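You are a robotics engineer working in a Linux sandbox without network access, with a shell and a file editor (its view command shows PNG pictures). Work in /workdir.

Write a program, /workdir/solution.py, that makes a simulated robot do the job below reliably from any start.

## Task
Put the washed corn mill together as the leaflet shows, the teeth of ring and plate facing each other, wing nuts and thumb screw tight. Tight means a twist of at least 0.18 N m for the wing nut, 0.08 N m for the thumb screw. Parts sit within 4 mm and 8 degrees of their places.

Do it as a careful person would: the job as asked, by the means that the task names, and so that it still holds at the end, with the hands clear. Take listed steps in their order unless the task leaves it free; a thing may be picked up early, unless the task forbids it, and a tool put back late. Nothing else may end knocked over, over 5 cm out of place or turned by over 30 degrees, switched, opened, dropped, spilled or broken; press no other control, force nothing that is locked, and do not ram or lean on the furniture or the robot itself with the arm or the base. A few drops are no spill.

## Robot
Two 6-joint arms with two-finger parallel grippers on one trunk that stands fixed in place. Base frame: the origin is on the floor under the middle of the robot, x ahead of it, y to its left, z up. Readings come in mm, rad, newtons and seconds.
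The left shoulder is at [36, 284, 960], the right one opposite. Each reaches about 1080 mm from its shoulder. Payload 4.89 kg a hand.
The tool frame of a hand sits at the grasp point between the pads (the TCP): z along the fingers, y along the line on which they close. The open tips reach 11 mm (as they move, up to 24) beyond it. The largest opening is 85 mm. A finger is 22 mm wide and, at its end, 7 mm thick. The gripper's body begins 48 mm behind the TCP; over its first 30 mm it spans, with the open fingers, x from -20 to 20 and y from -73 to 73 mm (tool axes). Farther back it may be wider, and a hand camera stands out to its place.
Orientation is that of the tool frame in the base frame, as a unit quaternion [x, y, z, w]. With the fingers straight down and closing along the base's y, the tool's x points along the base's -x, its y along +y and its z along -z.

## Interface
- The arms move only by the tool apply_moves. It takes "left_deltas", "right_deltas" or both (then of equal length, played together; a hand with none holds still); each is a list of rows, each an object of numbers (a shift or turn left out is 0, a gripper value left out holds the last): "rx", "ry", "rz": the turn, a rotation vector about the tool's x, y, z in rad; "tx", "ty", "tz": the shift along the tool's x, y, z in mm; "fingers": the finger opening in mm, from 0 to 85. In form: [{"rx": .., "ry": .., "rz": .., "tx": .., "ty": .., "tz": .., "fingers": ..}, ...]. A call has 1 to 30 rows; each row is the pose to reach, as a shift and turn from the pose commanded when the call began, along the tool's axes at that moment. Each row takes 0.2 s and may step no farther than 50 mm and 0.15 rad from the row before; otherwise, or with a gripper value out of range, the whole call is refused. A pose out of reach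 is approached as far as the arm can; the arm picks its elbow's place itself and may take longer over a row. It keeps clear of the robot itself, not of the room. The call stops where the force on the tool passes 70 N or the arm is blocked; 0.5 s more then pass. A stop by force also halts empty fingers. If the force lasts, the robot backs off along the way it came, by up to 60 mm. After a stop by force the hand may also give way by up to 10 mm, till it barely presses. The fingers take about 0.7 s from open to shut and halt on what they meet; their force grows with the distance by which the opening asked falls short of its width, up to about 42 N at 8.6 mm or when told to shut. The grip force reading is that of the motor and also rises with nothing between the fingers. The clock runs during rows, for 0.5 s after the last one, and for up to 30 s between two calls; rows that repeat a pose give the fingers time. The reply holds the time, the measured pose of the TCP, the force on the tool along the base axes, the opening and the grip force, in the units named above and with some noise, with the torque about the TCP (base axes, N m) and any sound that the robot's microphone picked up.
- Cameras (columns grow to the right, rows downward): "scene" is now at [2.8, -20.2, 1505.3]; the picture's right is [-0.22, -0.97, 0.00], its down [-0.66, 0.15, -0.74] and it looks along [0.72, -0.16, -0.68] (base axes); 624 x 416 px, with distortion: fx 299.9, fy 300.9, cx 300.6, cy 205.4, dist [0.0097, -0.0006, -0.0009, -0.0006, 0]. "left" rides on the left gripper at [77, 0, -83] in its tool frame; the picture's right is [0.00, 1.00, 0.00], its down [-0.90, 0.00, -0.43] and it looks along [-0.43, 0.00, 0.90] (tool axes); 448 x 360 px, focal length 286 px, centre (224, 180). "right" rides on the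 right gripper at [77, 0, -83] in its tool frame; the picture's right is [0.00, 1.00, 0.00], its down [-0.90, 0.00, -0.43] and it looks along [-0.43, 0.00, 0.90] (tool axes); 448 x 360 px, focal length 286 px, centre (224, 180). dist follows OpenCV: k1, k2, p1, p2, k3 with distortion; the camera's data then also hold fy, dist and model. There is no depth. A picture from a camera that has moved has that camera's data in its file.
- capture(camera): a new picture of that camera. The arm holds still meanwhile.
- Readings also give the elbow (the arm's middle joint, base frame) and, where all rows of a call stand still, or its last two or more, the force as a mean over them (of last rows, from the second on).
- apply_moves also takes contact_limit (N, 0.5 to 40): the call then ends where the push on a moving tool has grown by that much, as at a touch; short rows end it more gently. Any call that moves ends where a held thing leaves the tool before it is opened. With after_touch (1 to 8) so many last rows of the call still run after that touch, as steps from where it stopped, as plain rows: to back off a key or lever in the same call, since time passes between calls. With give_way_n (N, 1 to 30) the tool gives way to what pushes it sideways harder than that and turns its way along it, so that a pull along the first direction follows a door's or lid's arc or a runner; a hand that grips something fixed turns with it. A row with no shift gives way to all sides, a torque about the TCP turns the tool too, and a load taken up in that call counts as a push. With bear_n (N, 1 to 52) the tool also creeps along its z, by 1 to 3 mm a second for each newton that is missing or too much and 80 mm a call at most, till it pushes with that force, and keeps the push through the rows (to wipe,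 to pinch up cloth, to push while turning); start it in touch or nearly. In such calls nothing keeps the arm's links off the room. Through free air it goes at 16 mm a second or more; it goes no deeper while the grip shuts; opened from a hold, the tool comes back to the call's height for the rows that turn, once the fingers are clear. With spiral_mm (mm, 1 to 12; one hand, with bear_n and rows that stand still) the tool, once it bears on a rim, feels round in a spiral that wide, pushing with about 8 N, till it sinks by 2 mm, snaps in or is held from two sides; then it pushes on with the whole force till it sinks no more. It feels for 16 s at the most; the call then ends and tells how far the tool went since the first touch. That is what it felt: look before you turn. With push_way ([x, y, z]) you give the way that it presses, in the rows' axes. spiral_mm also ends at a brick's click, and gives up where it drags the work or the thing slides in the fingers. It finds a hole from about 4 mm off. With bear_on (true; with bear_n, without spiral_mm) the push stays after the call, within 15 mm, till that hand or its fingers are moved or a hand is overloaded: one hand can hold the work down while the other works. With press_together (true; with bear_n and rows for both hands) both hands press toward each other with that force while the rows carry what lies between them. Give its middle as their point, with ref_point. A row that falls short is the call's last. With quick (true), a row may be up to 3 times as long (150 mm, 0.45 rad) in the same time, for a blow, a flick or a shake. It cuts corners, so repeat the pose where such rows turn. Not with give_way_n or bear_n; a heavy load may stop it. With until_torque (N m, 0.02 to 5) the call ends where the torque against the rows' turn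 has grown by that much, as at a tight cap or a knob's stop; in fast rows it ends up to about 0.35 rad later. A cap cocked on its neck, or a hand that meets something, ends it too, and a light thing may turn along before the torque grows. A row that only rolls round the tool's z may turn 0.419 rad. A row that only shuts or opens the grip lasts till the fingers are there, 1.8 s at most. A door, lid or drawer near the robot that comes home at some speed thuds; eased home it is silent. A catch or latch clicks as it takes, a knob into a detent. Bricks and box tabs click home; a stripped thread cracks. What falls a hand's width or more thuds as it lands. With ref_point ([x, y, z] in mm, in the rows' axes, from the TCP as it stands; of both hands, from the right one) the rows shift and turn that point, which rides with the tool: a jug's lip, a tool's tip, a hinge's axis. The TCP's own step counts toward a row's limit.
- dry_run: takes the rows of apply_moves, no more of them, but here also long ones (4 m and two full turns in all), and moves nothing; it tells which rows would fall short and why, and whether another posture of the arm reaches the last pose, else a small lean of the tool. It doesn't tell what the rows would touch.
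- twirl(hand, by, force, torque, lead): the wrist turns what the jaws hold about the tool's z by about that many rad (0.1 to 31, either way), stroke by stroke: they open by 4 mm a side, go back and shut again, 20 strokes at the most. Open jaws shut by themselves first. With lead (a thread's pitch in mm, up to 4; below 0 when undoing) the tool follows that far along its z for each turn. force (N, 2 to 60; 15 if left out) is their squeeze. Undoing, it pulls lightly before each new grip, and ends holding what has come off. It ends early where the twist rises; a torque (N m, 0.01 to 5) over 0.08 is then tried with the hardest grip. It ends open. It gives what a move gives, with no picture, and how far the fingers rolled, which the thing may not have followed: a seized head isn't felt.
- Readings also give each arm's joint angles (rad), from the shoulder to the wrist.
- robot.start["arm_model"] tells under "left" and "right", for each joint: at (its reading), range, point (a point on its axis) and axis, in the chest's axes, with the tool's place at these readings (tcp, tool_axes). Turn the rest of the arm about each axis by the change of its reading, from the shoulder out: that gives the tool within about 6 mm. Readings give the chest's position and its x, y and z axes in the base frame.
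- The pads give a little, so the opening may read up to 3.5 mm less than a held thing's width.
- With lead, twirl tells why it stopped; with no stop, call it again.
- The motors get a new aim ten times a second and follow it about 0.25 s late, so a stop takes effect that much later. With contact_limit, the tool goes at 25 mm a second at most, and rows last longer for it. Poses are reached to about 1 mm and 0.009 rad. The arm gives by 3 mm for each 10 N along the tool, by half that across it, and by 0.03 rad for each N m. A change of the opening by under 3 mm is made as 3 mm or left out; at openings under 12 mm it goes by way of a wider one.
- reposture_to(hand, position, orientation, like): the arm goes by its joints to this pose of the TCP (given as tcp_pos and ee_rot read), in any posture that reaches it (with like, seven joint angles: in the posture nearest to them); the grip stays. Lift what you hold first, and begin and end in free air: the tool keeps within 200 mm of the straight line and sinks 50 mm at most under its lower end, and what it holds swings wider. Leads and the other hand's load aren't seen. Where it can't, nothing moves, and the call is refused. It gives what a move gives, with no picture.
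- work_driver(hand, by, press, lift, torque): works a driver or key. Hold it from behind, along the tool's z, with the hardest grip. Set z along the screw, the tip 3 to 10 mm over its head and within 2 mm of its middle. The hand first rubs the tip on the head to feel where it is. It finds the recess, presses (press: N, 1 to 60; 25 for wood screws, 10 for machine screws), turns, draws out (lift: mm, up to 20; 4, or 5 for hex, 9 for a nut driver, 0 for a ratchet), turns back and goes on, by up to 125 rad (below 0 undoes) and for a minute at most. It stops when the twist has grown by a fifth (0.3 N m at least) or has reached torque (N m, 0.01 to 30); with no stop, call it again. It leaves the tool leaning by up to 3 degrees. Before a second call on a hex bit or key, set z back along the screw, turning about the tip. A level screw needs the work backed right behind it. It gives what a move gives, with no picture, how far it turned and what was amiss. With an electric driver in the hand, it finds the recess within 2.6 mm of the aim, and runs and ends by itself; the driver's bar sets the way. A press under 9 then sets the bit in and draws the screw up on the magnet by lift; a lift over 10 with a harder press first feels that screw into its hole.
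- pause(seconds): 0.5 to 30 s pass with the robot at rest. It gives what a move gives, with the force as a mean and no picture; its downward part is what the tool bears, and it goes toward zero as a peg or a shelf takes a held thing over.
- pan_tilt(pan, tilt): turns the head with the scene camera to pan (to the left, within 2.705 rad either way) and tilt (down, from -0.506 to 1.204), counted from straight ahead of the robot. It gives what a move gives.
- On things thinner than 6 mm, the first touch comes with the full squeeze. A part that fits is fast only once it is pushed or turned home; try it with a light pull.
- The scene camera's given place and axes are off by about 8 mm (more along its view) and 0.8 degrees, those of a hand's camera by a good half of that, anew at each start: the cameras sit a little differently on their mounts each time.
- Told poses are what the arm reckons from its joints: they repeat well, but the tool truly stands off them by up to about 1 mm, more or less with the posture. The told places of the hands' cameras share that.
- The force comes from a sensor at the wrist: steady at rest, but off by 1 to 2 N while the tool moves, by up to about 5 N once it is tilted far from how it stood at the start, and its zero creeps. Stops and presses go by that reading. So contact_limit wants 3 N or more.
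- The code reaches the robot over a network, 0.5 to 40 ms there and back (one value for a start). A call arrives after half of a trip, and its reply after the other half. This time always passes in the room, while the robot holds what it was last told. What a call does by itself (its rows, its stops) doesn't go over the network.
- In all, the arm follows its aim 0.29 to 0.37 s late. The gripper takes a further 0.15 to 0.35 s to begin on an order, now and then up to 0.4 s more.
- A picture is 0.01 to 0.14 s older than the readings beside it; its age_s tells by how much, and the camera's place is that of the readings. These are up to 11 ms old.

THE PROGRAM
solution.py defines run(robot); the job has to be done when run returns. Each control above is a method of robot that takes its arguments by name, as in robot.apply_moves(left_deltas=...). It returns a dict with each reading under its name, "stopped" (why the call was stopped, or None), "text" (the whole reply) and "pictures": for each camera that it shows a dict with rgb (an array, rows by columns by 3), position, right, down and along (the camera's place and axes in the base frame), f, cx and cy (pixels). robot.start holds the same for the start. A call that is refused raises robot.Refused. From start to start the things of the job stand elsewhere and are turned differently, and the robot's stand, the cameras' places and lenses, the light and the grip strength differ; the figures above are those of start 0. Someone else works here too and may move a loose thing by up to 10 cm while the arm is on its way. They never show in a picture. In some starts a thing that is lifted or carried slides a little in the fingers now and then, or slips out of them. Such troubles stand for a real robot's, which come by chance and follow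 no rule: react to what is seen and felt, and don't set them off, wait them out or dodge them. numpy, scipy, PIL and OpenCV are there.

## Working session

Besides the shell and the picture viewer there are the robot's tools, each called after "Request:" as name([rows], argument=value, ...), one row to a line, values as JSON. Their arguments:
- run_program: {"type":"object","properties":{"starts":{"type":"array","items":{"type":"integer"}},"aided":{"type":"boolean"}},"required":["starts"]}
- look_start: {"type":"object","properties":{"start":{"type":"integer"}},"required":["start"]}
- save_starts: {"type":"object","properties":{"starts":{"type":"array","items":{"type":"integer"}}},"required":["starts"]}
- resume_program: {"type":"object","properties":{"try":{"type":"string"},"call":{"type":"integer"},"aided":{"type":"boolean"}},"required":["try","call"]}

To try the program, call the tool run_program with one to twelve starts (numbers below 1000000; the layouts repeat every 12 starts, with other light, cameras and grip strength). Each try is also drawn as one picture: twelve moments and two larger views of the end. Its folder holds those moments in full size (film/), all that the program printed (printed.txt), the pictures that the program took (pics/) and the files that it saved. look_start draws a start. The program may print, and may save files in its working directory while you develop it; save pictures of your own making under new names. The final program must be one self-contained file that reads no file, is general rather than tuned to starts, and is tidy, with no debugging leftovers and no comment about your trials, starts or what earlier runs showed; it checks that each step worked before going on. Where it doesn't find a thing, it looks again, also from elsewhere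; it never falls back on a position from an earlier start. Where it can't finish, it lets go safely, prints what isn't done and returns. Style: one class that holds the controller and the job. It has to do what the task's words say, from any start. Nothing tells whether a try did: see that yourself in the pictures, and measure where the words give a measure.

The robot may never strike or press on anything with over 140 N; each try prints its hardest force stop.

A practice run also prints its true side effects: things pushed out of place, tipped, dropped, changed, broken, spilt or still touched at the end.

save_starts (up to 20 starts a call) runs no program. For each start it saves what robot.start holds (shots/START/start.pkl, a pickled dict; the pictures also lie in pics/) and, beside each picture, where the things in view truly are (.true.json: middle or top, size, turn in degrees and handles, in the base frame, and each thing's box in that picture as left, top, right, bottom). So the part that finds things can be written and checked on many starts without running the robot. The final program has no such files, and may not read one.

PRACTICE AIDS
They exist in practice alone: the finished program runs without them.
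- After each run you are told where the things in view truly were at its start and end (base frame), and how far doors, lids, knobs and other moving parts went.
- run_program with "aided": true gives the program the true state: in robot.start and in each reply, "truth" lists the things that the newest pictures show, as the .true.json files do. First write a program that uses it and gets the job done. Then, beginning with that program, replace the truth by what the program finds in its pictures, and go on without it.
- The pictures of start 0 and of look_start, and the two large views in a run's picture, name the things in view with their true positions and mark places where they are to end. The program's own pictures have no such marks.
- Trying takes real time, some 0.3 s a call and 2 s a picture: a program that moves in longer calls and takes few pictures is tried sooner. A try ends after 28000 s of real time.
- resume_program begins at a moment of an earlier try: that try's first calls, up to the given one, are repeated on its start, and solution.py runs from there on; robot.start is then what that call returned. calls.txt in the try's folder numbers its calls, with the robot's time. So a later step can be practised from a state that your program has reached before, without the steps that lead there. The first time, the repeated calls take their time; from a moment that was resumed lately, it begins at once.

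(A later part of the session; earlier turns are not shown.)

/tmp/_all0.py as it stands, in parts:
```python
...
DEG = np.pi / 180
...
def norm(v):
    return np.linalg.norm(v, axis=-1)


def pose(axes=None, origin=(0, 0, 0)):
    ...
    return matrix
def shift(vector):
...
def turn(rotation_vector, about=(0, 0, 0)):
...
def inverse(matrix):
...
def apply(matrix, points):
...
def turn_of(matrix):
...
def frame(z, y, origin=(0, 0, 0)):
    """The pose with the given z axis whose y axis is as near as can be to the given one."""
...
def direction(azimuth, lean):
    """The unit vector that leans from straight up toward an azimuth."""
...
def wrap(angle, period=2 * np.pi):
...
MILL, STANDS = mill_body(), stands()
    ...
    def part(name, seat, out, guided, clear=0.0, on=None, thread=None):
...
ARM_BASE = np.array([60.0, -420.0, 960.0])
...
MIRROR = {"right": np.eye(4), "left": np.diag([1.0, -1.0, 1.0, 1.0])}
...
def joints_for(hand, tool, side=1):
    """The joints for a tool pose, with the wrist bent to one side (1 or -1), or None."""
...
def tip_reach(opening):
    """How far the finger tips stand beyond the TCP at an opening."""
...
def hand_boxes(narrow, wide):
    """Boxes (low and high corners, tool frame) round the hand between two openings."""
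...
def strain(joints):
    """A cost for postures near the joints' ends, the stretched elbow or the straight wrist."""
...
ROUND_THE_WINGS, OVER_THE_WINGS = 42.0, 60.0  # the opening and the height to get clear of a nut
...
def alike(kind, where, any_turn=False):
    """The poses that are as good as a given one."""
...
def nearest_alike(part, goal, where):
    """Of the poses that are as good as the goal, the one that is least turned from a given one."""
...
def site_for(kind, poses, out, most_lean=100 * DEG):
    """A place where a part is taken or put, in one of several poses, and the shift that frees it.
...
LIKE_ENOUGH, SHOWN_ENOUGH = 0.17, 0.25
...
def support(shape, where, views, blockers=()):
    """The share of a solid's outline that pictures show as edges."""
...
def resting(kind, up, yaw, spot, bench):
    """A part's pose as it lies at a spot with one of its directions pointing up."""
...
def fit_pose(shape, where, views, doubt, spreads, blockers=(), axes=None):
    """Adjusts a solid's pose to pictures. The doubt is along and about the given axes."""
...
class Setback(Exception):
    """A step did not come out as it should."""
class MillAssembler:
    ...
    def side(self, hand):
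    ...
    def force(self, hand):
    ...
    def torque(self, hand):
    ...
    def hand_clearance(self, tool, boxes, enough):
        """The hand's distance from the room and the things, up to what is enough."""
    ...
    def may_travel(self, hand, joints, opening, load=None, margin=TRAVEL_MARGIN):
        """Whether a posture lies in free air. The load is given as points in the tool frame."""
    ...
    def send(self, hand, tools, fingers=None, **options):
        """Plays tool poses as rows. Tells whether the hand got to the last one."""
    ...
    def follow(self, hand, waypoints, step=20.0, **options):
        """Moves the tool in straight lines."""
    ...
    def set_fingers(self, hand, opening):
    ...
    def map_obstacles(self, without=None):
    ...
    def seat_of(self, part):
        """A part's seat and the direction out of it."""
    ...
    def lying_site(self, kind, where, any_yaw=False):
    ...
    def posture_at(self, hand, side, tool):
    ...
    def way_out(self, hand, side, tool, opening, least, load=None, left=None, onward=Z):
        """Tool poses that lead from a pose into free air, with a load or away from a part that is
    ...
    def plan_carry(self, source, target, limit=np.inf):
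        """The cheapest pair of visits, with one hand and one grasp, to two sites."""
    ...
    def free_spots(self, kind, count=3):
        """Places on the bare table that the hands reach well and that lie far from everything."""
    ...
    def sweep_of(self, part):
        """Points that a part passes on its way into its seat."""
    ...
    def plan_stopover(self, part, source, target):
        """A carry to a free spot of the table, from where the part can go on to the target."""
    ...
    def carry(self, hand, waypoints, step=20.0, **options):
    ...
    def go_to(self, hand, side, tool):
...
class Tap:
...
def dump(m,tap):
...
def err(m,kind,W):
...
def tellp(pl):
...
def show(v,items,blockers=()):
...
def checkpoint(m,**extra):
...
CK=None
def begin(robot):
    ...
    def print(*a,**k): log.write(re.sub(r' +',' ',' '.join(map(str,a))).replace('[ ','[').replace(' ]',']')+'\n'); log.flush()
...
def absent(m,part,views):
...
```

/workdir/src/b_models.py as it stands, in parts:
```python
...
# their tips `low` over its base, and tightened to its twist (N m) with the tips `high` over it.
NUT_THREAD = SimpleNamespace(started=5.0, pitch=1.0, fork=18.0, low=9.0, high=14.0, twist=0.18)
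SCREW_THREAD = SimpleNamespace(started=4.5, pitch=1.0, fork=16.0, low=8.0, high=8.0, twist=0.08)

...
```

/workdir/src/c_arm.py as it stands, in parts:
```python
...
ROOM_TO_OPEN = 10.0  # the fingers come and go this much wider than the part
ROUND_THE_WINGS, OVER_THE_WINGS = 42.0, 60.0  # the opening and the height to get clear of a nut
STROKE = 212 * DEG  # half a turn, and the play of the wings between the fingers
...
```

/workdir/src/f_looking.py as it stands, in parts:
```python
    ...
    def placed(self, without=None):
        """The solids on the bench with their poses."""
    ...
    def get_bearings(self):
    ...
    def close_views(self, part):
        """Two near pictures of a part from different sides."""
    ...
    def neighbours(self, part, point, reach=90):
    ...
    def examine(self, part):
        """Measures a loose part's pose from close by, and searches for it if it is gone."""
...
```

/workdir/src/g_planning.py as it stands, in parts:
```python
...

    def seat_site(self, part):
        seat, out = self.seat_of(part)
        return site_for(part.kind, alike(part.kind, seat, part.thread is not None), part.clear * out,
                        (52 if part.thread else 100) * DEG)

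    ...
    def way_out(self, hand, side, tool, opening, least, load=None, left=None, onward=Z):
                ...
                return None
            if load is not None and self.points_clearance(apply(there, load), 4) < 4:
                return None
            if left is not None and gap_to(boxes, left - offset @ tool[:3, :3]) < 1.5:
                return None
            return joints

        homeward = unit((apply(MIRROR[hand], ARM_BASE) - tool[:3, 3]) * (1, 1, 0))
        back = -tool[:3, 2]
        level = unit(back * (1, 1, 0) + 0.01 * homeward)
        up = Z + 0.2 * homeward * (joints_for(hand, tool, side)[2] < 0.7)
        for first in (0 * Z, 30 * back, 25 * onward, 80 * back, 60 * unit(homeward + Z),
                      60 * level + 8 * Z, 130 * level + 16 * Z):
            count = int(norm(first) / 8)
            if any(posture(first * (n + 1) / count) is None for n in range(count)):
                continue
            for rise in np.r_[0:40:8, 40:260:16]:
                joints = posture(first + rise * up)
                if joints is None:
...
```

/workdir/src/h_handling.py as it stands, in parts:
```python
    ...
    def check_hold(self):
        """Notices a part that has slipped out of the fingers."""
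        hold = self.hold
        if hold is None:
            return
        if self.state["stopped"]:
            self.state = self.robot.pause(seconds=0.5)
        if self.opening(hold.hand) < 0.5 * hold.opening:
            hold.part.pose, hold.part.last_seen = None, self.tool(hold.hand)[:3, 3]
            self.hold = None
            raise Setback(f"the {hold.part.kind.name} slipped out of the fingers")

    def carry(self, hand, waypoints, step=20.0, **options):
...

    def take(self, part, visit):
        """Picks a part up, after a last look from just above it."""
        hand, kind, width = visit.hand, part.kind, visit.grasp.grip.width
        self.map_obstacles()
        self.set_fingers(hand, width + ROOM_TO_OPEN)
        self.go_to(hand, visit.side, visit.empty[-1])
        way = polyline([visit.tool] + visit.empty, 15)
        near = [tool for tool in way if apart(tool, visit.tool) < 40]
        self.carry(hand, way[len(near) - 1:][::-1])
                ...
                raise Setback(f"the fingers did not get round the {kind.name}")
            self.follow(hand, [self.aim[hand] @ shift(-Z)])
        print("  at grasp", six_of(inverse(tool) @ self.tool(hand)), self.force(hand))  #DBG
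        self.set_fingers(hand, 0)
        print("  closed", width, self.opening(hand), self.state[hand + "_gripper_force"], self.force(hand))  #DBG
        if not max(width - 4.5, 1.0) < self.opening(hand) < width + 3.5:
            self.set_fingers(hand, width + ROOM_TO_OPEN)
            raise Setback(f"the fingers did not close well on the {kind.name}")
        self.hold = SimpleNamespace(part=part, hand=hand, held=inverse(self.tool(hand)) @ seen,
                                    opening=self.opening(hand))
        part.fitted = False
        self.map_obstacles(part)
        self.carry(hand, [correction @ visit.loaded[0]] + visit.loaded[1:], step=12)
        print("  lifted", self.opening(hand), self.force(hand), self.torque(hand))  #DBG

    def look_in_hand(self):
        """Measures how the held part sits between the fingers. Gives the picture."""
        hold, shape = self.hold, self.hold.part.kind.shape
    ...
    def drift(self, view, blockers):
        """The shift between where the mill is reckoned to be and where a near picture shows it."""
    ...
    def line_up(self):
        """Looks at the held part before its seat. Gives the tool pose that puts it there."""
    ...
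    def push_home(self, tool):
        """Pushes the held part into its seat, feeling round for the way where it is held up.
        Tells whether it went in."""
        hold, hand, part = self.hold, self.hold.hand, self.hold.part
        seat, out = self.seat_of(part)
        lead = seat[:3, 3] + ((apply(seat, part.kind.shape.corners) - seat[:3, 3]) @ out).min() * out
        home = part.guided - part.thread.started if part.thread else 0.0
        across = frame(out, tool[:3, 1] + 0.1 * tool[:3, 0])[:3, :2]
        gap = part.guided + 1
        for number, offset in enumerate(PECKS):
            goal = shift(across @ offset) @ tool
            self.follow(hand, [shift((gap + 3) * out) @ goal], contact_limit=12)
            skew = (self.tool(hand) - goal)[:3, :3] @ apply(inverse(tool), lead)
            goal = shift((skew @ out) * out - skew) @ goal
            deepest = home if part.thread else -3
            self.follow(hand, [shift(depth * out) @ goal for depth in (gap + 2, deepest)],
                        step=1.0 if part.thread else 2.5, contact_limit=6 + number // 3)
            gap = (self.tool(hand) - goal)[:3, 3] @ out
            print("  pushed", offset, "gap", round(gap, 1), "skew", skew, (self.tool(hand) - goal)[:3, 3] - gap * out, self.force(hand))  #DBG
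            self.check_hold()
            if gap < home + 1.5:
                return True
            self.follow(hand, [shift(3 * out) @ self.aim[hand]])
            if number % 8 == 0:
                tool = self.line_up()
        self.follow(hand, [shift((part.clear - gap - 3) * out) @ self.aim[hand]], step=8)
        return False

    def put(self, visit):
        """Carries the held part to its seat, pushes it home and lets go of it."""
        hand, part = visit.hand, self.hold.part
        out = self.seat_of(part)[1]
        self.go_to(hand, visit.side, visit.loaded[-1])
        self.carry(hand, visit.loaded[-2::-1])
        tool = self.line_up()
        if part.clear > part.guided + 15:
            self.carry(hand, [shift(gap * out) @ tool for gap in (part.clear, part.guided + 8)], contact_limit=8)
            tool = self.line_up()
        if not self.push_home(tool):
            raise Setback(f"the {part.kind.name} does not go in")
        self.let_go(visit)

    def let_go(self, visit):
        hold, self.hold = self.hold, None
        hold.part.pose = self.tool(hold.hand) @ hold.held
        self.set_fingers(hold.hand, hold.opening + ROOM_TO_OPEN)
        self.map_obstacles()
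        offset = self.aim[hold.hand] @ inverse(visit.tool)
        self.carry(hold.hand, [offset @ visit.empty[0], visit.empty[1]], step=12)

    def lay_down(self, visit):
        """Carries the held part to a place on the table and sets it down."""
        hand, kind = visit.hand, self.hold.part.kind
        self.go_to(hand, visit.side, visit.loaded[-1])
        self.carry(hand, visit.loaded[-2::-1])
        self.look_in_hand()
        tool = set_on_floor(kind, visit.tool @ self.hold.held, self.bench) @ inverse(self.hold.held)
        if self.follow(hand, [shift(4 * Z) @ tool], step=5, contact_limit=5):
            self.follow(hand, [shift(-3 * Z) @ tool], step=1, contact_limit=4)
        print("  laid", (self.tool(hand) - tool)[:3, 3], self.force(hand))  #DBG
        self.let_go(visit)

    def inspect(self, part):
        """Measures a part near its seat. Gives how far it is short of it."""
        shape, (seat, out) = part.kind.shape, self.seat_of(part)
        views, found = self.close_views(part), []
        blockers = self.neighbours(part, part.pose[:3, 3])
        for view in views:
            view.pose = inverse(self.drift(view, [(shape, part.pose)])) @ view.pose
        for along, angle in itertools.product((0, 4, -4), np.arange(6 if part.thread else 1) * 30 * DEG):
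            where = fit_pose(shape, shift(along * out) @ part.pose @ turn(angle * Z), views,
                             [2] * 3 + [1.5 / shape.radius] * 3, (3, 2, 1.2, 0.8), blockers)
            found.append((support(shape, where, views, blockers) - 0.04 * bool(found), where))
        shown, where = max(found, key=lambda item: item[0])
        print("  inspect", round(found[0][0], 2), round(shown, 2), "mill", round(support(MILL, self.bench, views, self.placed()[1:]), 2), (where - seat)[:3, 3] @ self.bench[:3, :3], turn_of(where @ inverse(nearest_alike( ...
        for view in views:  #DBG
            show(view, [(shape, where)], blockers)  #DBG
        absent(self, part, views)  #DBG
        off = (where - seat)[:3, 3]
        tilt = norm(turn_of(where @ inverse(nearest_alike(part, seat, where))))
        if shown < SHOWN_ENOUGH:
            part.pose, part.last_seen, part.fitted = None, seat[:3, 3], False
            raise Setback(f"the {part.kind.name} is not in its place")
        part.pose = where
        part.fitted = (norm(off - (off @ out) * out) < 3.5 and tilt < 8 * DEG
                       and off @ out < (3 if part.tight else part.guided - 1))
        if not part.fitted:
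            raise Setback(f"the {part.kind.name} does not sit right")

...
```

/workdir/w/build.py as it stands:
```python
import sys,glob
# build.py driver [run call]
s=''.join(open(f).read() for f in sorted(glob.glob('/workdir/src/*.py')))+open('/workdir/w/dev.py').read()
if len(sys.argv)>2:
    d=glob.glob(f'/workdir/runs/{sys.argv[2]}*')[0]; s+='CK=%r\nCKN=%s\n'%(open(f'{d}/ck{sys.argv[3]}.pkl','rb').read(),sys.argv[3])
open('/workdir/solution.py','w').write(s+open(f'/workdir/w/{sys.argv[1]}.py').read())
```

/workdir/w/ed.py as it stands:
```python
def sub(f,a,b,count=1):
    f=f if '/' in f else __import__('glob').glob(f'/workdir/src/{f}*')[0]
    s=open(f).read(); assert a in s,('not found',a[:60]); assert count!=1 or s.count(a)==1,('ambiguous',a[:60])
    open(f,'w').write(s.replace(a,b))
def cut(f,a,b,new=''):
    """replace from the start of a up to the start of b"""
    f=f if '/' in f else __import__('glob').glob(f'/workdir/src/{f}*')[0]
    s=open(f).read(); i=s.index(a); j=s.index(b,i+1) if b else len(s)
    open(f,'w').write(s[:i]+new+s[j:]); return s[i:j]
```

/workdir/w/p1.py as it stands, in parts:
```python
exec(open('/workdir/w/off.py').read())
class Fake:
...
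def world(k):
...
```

```bash
cd /workdir && cat > src/i_threads.py <<'EOF'

    # -------------------------------------------------------------------------------- threads

    def plan_turning(self, part):
        """A hand and a tool pose, as upright as can be, in which the fingers straddle the seated
        nut or screw and the wrist has a whole stroke before it."""
        thread, options = part.thread, []
        centre = self.seat_of(part)[0][:3, 3] + thread.high * Z
        for lean, hand, swerve in itertools.product(np.arange(0, 25, 2), self.hands, (0, 0.4, -0.4, 1, -1)):
            homeward = apply(MIRROR[hand], ARM_BASE) - centre
            back = direction(np.arctan2(homeward[1], homeward[0]) + swerve, lean * DEG)
            tool = frame(-back, Y, centre + (tip_reach(thread.fork) + thread.low - thread.high) * back)
            joints = joints_for(hand, tool)
            if joints is not None:
                unwound = joints[5] * (1 if hand == "left" else -1) - STROKE / 2
                options.append((lean + 6 * strain(joints), hand, tool @ turn(unwound * Z)))
        boxes = hand_boxes(thread.fork, thread.fork)
        for _, hand, start in sorted(options, key=lambda option: option[0]):
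            tools = [shift(height * Z) @ start @ turn(roll * Z) @ shift(-lift * Z)
                     for roll in np.linspace(0, STROKE, 12) for height, lift in ((0, 0), (8, OVER_THE_WINGS))]
            if all(self.posture_at(hand, 1, tool) is not None and self.hand_clearance(tool, boxes, 2) >= 2
                   for tool in tools):
                print("  turning", hand, round(np.arccos(-start[2, 2]) / DEG), joints_for(hand, start))  #DBG
                return hand, start
        raise Setback(f"no hand can turn the {part.kind.name}")

    def twist(self, hand, centre):
        """The torque with which a part on an upright thread resists being tightened."""
        return (self.torque(hand) + np.cross(self.tool(hand)[:3, 3] - centre, self.force(hand)) / 1000)[2]

    def roll(self, hand, angle, step=0.39, **options):
        """Rolls the tool round its fingers. Gives the angle by which it fell short."""
        goal, count = self.aim[hand] @ turn(angle * Z), int(abs(angle) / step) + 1
        self.send(hand, [goal @ turn(-left * Z) for left in np.linspace(angle, 0, count + 1)[1:]], **options)
        return wrap(turn_of(inverse(self.aim[hand]) @ goal)[2] - angle / 2) + angle / 2

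    def turn_firmly(self, part, hand):
        """Grips the wings and turns them bit by bit until they resist well beyond what counts as
        tight. Gives the angle turned."""
        thread, centre, angle = part.thread, part.pose[:3, 3], 0.0
        self.follow(hand, [self.aim[hand] @ shift((thread.low - thread.high) * Z)])
        at_rest = self.twist(hand, centre)
        self.set_fingers(hand, 0)
        while angle < PLAY and self.twist(hand, centre) - at_rest < 1.9 * thread.twist:
            angle += 0.04
            self.send(hand, [self.aim[hand] @ turn(0.04 * Z)] * 3)
            print("   firm", round(angle, 2), round(self.twist(hand, centre) - at_rest, 3), self.torque(hand), self.force(hand), self.opening(hand))  #DBG
        reached = self.twist(hand, centre)
        self.set_fingers(hand, thread.fork)
        part.tight = reached - self.twist(hand, centre) > 1.5 * thread.twist
        print("   released", reached - self.twist(hand, centre))  #DBG
        return angle

    def tighten(self, part):
        """Runs a nut or screw down between loose fingers, half a turn to the stroke, and turns it
        tight."""
        thread, seat = part.thread, self.seat_of(part)[0]
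        self.map_obstacles(part)
        hand, start = self.plan_turning(part)
        start = shift((part.pose - seat)[:3, 3] * (0.5, 0.5, 0)) @ start
        wings = start[:3, :3].T @ part.pose[:3, 0]
        angle, height = np.arctan2(wings[1], wings[0]) % np.pi, part.pose[2, 3] - seat[2, 3]
        over = shift(-OVER_THE_WINGS * Z)
        self.map_obstacles()
        self.set_fingers(hand, thread.fork)
        self.reach_in(hand, shift(height * Z) @ start @ turn(angle * Z) @ over)
        for _ in range(26):
            tool = shift(height * Z) @ start @ turn(angle * Z)
            self.carry(hand, [tool], step=5, contact_limit=8)
            short = self.roll(hand, STROKE - angle, 0.36 if height > 2 else 0.15, until_torque=0.7 * thread.twist)
            print("   stroke", round(height, 1), round(angle / DEG), round(short / DEG), self.force(hand), self.torque(hand), self.opening(hand))  #DBG
            turned = np.pi - angle - short
            if self.state["stopped"]:
                turned = max(turned, 0.0)
                self.roll(hand, angle + turned - (STROKE - short))
                turned += self.turn_firmly(part, hand)
                short = STROKE - angle - turned
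            angle = (angle + turned + 0.05) % np.pi - 0.05
            height = 0.0 if part.tight else max(height - thread.pitch * turned / (2 * np.pi), 0.0)
            part.pose = frame(Z, (start @ turn(angle * Z))[:3, 1], (*part.pose[:2, 3], seat[2, 3] + height))
            self.follow(hand, [self.aim[hand] @ over])
            if part.tight:
                break
            self.roll(hand, angle - (STROKE - short))
        self.get_clear(hand)
        if not part.tight:
            raise Setback(f"the {part.kind.name} does not get tight")
EOF
cat > /tmp/e2.py <<'EOF'
import sys; sys.path.insert(0,'/workdir/w')
from ed import *
cut('c_','ROUND_THE_WINGS, OVER','PECKS =','''OVER_THE_WINGS = 18.0  # the lift that takes the finger tips off a nut or screw
PLAY = 38 * DEG  # how far loose fingers turn before they take the wings along
STROKE = np.pi + PLAY
''')
sub('b_','fork=18.0, low=9.0','fork=22.0, low=9.0')
sub('b_','fork=16.0, low=8.0','fork=18.0, low=8.0')
sub('h_','''    def take(self, part, visit):''','''    def reach_in(self, hand, tool):
        """Takes an empty hand from free air to a pose among the things."""
        way = self.way_out(hand, 1, tool, self.opening(hand), 1.0)
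        if way is None:
            raise Setback("the hand finds no way in")
        self.go_to(hand, 1, way[-1])
        self.carry(hand, [way[0], tool])

    def get_clear(self, hand):
        """Takes a hand that is among the things out into free air."""
        for _ in range(6):
            tool, opening, load = self.tool(hand), self.opening(hand), self.load(hand)
            if self.may_travel(hand, self.joints(hand), opening, load):
                return
            least = self.hand_clearance(tool, hand_boxes(opening, opening), 3.0) - 0.5
            way = self.way_out(hand, self.side(hand), tool, opening, least)
            self.follow(hand, way or [shift(10 * Z) @ tool @ shift(-15 * Z)], step=8, contact_limit=15)

    def take(self, part, visit):''')
sub('g_','''(joints_for(hand, tool, side)[2] < 0.7)''','''(start is None or start[2] < 0.7)''')
sub('g_','''        back = -tool[:3, 2]
''','''        back, start = -tool[:3, 2], joints_for(hand, tool, side)
''')
EOF
python /tmp/e2.py
cat > /tmp/q.py <<'EOF'
exec(open('/workdir/w/p1.py').read().split("if __name__")[0])
for k,dy in ((0,0),(3,0),(0,200),(0,-200),(4,0)):
    m=world(k); m.bench=shift(dy*-Y)@m.bench
    for i,p in enumerate(m.parts): p.pose=shift(dy*-Y)@p.pose
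    for i,p in enumerate(m.parts):
        p.pose=m.seat_of(p)[0]; p.fitted=True
        if p.thread:
            t=time.time(); m.map_obstacles(p)
            try: h,T=m.plan_turning(p); m.map_obstacles(); print(k,i,[m.way_out(h,1,shift(7*Z)@T@turn(a*Z)@shift(-18*Z),22,1) is not None for a in (0,1,2,3)],time.time()-t)
            except Setback as e: print(e)
EOF
OMP_NUM_THREADS=1 python /tmp/q.py; python w/build.py t4 && python -c "import solution"
```

```text
  turning left 16 [0.27 1.15 0.48 1.91 1.53 1.9 ]
0 5 [True, True, True, True] 0.5787076950073242
  turning left 0 [0.32 1.02 0.64 1.66 1.57 1.9 ]
0 6 [True, True, True, True] 0.09519505500793457
  turning right 0 [ 0.15  1.01  0.57  1.57  1.57 -1.9 ]
0 9 [True, True, True, True] 0.09320807456970215
  turning right 12 [ 0.23  1.13  0.48  1.82  1.54 -1.9 ]
3 5 [True, True, True, True] 0.09301328659057617
  turning right 0 [ 0.27  0.95  0.77  1.72  1.57 -1.9 ]
3 6 [True, True, True, True] 0.0909419059753418
  turning right 0 [ 0.04  0.91  0.75  1.66  1.57 -1.9 ]
3 9 [True, True, True, True] 0.08584713935852051
  turning right 4 [ 0.12  1.15  0.41  1.62  1.56 -1.9 ]
0 5 [True, True, True, True] 0.08714556694030762
  turning right 0 [ 0.14  0.84  0.98  1.82  1.57 -1.9 ]
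0 6 [True, True, True, True] 0.08936858177185059
  turning right 0 [-0.09  0.86  0.83  1.69  1.57 -1.9 ]
0 9 [True, True, True, True] 0.08390998840332031
  turning left 2 [0.07 1.12 0.45 1.6  1.57 1.9 ]
0 5 [True, True, True, True] 0.10790705680847168
  turning left 0 [0.08 0.8  1.05 1.85 1.57 1.9 ]
0 6 [True, True, True, True] 0.08986186981201172
  turning left 6 [0.28 1.08 0.46 1.64 1.55 1.9 ]
0 9 [True, True, True, True] 0.08790969848632812
  turning left 0 [-0.56  0.48  1.59  2.07  1.57  1.9 ]
4 5 [True, True, True, True] 0.08380794525146484
  turning left 0 [-0.51  0.28  1.88  2.16  1.57  1.9 ]
4 6 [True, True, True, True] 0.08502364158630371
  turning left 0 [-0.27  0.57  1.34  1.91  1.57  1.9 ]
4 9 [True, True, True, True] 0.0887753963470459
```

```bash
cd /workdir && cat > /tmp/e2.py <<'EOF'
import sys; sys.path.insert(0,'/workdir/w')
from ed import *
sub('h_','''        self.hold = SimpleNamespace(part=part, hand=hand, held=inverse(self.tool(hand)) @ seen,
                                    opening=self.opening(hand))
        part.fitted = False
        self.map_obstacles(part)
        self.carry(hand, [correction @ visit.loaded[0]] + visit.loaded[1:], step=12)
''','''        self.hold = SimpleNamespace(part=part, hand=hand, held=inverse(self.tool(hand)) @ seen,
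                                    grasp=visit.grasp, opening=self.opening(hand))
        self.map_obstacles(part)
        if not self.follow(hand, [correction @ visit.loaded[0]], step=5, contact_limit=20):
            self.check_hold()
            self.let_go(visit)
            raise Setback(f"the {kind.name} does not come free")
        self.carry(hand, visit.loaded[1:], step=12)
''')
sub('h_','''            hold.part.pose, hold.part.last_seen = None, self.tool(hold.hand)[:3, 3]
            self.hold = None
            raise Setback(f"the {hold.part.kind.name} slipped out of the fingers")
''','''            part, self.hold = hold.part, None
            part.pose, part.last_seen = self.tool(hold.hand) @ hold.held, self.tool(hold.hand)[:3, 3]
            if not self.is_near_seat(part):
                part.pose = None
            raise Setback(f"the {part.kind.name} slipped out of the fingers")
''')
sub('h_','''        """Pushes the held part into its seat, feeling round for the way where it is held up.
        Tells whether it went in."""
        hold, hand, part = self.hold, self.hold.hand, self.hold.part''','''        """Pushes the held part into its seat, feeling round for the way where it is held up."""
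        hand, part = self.hold.hand, self.hold.part''')
sub('h_','''                return True
            self.follow(hand, [shift(3''','''                return
            self.follow(hand, [shift(3''')
cut('h_','        self.follow(hand, [shift((part.clear - gap - 3)','    def let_go(','''        raise Setback(f"the {part.kind.name} does not go in")

    def put(self, visit):
        """Carries the held part to its seat, pushes it home and lets go of it."""
        hand, part = visit.hand, self.hold.part
        out = self.seat_of(part)[1]
        self.go_to(hand, visit.side, visit.loaded[-1])
        self.carry(hand, visit.loaded[-2::-1])
        try:
            tool = self.line_up()
            if part.clear > part.guided + 15:
                self.carry(hand, [shift(gap * out) @ tool for gap in (part.clear, part.guided + 8)],
                           step=5, contact_limit=8)
                tool = self.line_up()
            self.push_home(tool)
        except Setback:
            if self.hold is not None:
                back = (visit.loaded[0] - self.aim[hand])[:3, 3] @ out
                self.follow(hand, [shift(back * out) @ self.aim[hand]], step=5, contact_limit=25)
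            raise
        self.let_go(visit)

''')
cut('h_','    def inspect(self',None,'')
open('/workdir/src/h_handling.py','a').write('')
s=open('/workdir/src/h_handling.py').read().rstrip()+'\n'; open('/workdir/src/h_handling.py','w').write(s)
open('/workdir/src/f_looking.py','a').write('''
    def inspect(self, part):
        """Measures a part that is near its seat, and notes whether it sits there."""
        shape, (seat, out) = part.kind.shape, self.seat_of(part)
        self.map_obstacles()
        views, found = self.close_views(part), []
        blockers = self.neighbours(part, part.pose[:3, 3])
        for view in views:
            view.pose = inverse(self.drift(view, [(shape, part.pose)])) @ view.pose
        for along, angle in itertools.product((0, 4, -4), np.arange(6 if part.thread else 1) * 30 * DEG):
            where = fit_pose(shape, shift(along * out) @ part.pose @ turn(angle * Z), views,
                             [2] * 3 + [1.5 / shape.radius] * 3, (3, 2, 1.2, 0.8), blockers)
            found.append((support(shape, where, views, blockers) - 0.04 * bool(found), where))
        shown, where = max(found, key=lambda item: item[0])
        print("  inspect", len(views), round(found[0][0], 2), round(shown, 2), "mill", round(support(MILL, self.bench, views, self.placed()[1:]), 2), (where - seat)[:3, 3] @ self.bench[:3, :3], turn_of(where @ inverse(nearest_alike(part, seat, where))) / DEG, err(self, part.kind, where))  #DBG
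        for view in views:  #DBG
            show(view, [(shape, where)], blockers)  #DBG
        absent(self, part, views)  #DBG
        off = (where - seat)[:3, 3]
        tilt = norm(turn_of(where @ inverse(nearest_alike(part, seat, where))))
        part.pose, part.last_seen = where if shown > SHOWN_ENOUGH else None, seat[:3, 3]
        part.fitted = (shown > SHOWN_ENOUGH and norm(off - (off @ out) * out) < 3.5 and tilt < 8 * DEG
                       and off @ out < (3 if part.tight else part.guided - 1))
''')
sub('g_','''    def seat_site(self, part):''','''    def is_near_seat(self, part):
        if part.pose is None or part.on is not None and not part.on.fitted:
            return False
        seat, out = self.seat_of(part)
        off = (part.pose - seat)[:3, 3]
        return norm(off - (off @ out) * out) < 10 and -10 < off @ out < part.clear - 5

    def source_site(self, part):
        """The site where a part is now."""
        if not self.is_near_seat(part):
            return self.lying_site(part.kind, part.pose)
        seat, out = self.seat_of(part)
        return site_for(part.kind, alike(part.kind, part.pose), (part.clear - (part.pose - seat)[:3, 3] @ out) * out)

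    def seat_site(self, part):''')
EOF
python /tmp/e2.py
cat > src/j_job.py <<'EOF'

    # -------------------------------------------------------------------------------- the job

    def bring(self, part, aside=False):
        """Takes a part to its seat, or else to a place on the table from where it can go there."""
        self.map_obstacles(part)
        source, target = self.source_site(part), None if aside else self.seat_site(part)
        direct = target and self.plan_carry(source, target)
        print("  plan", tellp(direct))  #DBG
        plan = direct or self.plan_stopover(part, source, target)
        if plan is None:
            raise Setback(f"there is no way to take hold of the {part.kind.name}")
        self.take(part, plan.take)
        if direct:
            self.put(plan.put)
        else:
            self.lay_down(plan.put)

    def in_the_way(self, part):
        """The loose parts that lie close to a part's way into its seat."""
        way = cKDTree(self.sweep_of(part))
        return [loose for loose in self.parts
                if loose is not part and not loose.fitted and loose.pose is not None
                and way.query(apply(loose.pose, loose.kind.coarse))[0].min() < 45]

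    def recover(self):
        """Gets the hands into free air, and lays down what they hold."""
        for hand in self.hands:
            self.get_clear(hand)
        self.check_hold()
        if self.hold is None:
            return
        kind = SimpleNamespace(**{**vars(self.hold.part.kind), "grasps": [self.hold.grasp]})
        for spot, up in itertools.product(self.free_spots(kind), kind.rests):
            site = self.lying_site(kind, resting(kind, up, 0, spot, self.bench), any_yaw=True)
            plan = self.plan_carry(site, site)
            if plan is not None:
                self.lay_down(plan.put)
                return
        raise Setback(f"there is nowhere to lay the {kind.name} down")

    def fit(self, part):
        """Looks at a part and does the next thing that it needs, until it is seen to be done."""
        for _ in range(10):
            try:
                self.recover()
                if self.is_near_seat(part):
                    self.inspect(part)
                if part.fitted and part.tight:
                    return
                if part.fitted:
                    checkpoint(self)  #DBG
                    self.tighten(part)
                    continue
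                for loose in self.in_the_way(part):
                    self.examine(loose)
                    self.bring(loose, aside=True)
                if not self.is_near_seat(part):
                    self.examine(part)
                self.bring(part)
            except Setback as setback:
                print(f"Setback: {setback}.")
        raise Setback(f"the {part.kind.name} could not be fitted")
EOF
cat > w/t4.py <<'EOF'

def run(robot):
    m=begin(robot); fails=0
    try:
        if CK is None: m.get_bearings(); checkpoint(m)
        for i,p in enumerate(m.parts):
            if i in SKIP or p.fitted and p.tight: continue
            print('#####',p.kind.name)
            try: m.fit(p)
            except Setback as e:
                print('FAILED',e); fails+=1
                if i in(0,4,8,10) or fails>1: break
            checkpoint(m)
    except Exception: print(traceback.format_exc())
    dump(m,m.robot)
SKIP=()
EOF
python w/build.py t4 014_start6 177 && python -c "import solution"
```

```text
(no output)
```

Request:
resume_program(try="014_start6", call=177, aided=true)

```text
start 6: the program ran to its end; ended at 1532 s after 484 calls; force stops 0; side effects: none; picture: runs/022_start6/film.png
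truly, at the start (base frame, mm): feed auger middle [828.0, 288.0, 756.0], turned 178.0 degrees; grinding ring middle [673.0, -9.0, 777.0], turned -90.0 degrees; grinding plate middle [881.0, 90.0, 749.0], turned -90.0 degrees; brass collar middle [751.0, 90.0, 751.0], turned 23.0 degrees; yoke middle [846.0, 174.0, 758.0], turned 84.0 degrees; nylon spacer middle [863.0, -343.0, 753.0], turned -106.0 degrees; crank middle [925.0, -359.0, 830.0], turned -90.0 degrees; hopper middle [753.0, -394.0, 778.0], turned -2.0 degrees; wooden hopper lid middle [925.0, -211.0, 757.0], turned 25.0 degrees; small enamel cup middle [780.0, 13.0, 757.0], turned -81.0 degrees; wing nut middle [981.0, -355.0, 747.0], turned 63.0 degrees; thumb screw middle [772.0, -253.0, 746.0], turned -61.0 degrees
truly, at the end (base frame, mm): feed auger middle [880.0, -80.0, 889.0], turned -90.0 degrees; grinding ring middle [880.0, -27.0, 889.0], turned -90.0 degrees; grinding plate middle [880.0, -13.0, 888.0], turned -90.0 degrees; brass collar middle [880.0, 4.0, 888.0], turned -90.0 degrees; yoke middle [879.0, 41.0, 884.0], turned -90.0 degrees; crank middle [880.0, -187.0, 845.0], turned -89.0 degrees; hopper middle [880.0, -76.0, 954.0], turned -18.0 degrees; wooden hopper lid middle [879.0, -75.0, 1002.0], turned -19.0 degrees; small enamel cup middle [880.0, -9.0, 769.0], turned -153.0 degrees; wing nut middle [981.0, -355.0, 747.0], turned 63.0 degrees; wing nut middle [828.0, 28.0, 886.0], turned 101.0 degrees; thumb screw middle [880.0, -158.0, 919.0], turned 111.0 degrees; scrap tray middle [820.0, 390.0, 751.0], turned -90.0 degrees; leaflet middle [1119.0, 360.0, 873.0], turned -90.0 degrees; new brass impeller middle [700.0, 430.0, 752.0], turned -90.0 degrees
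```

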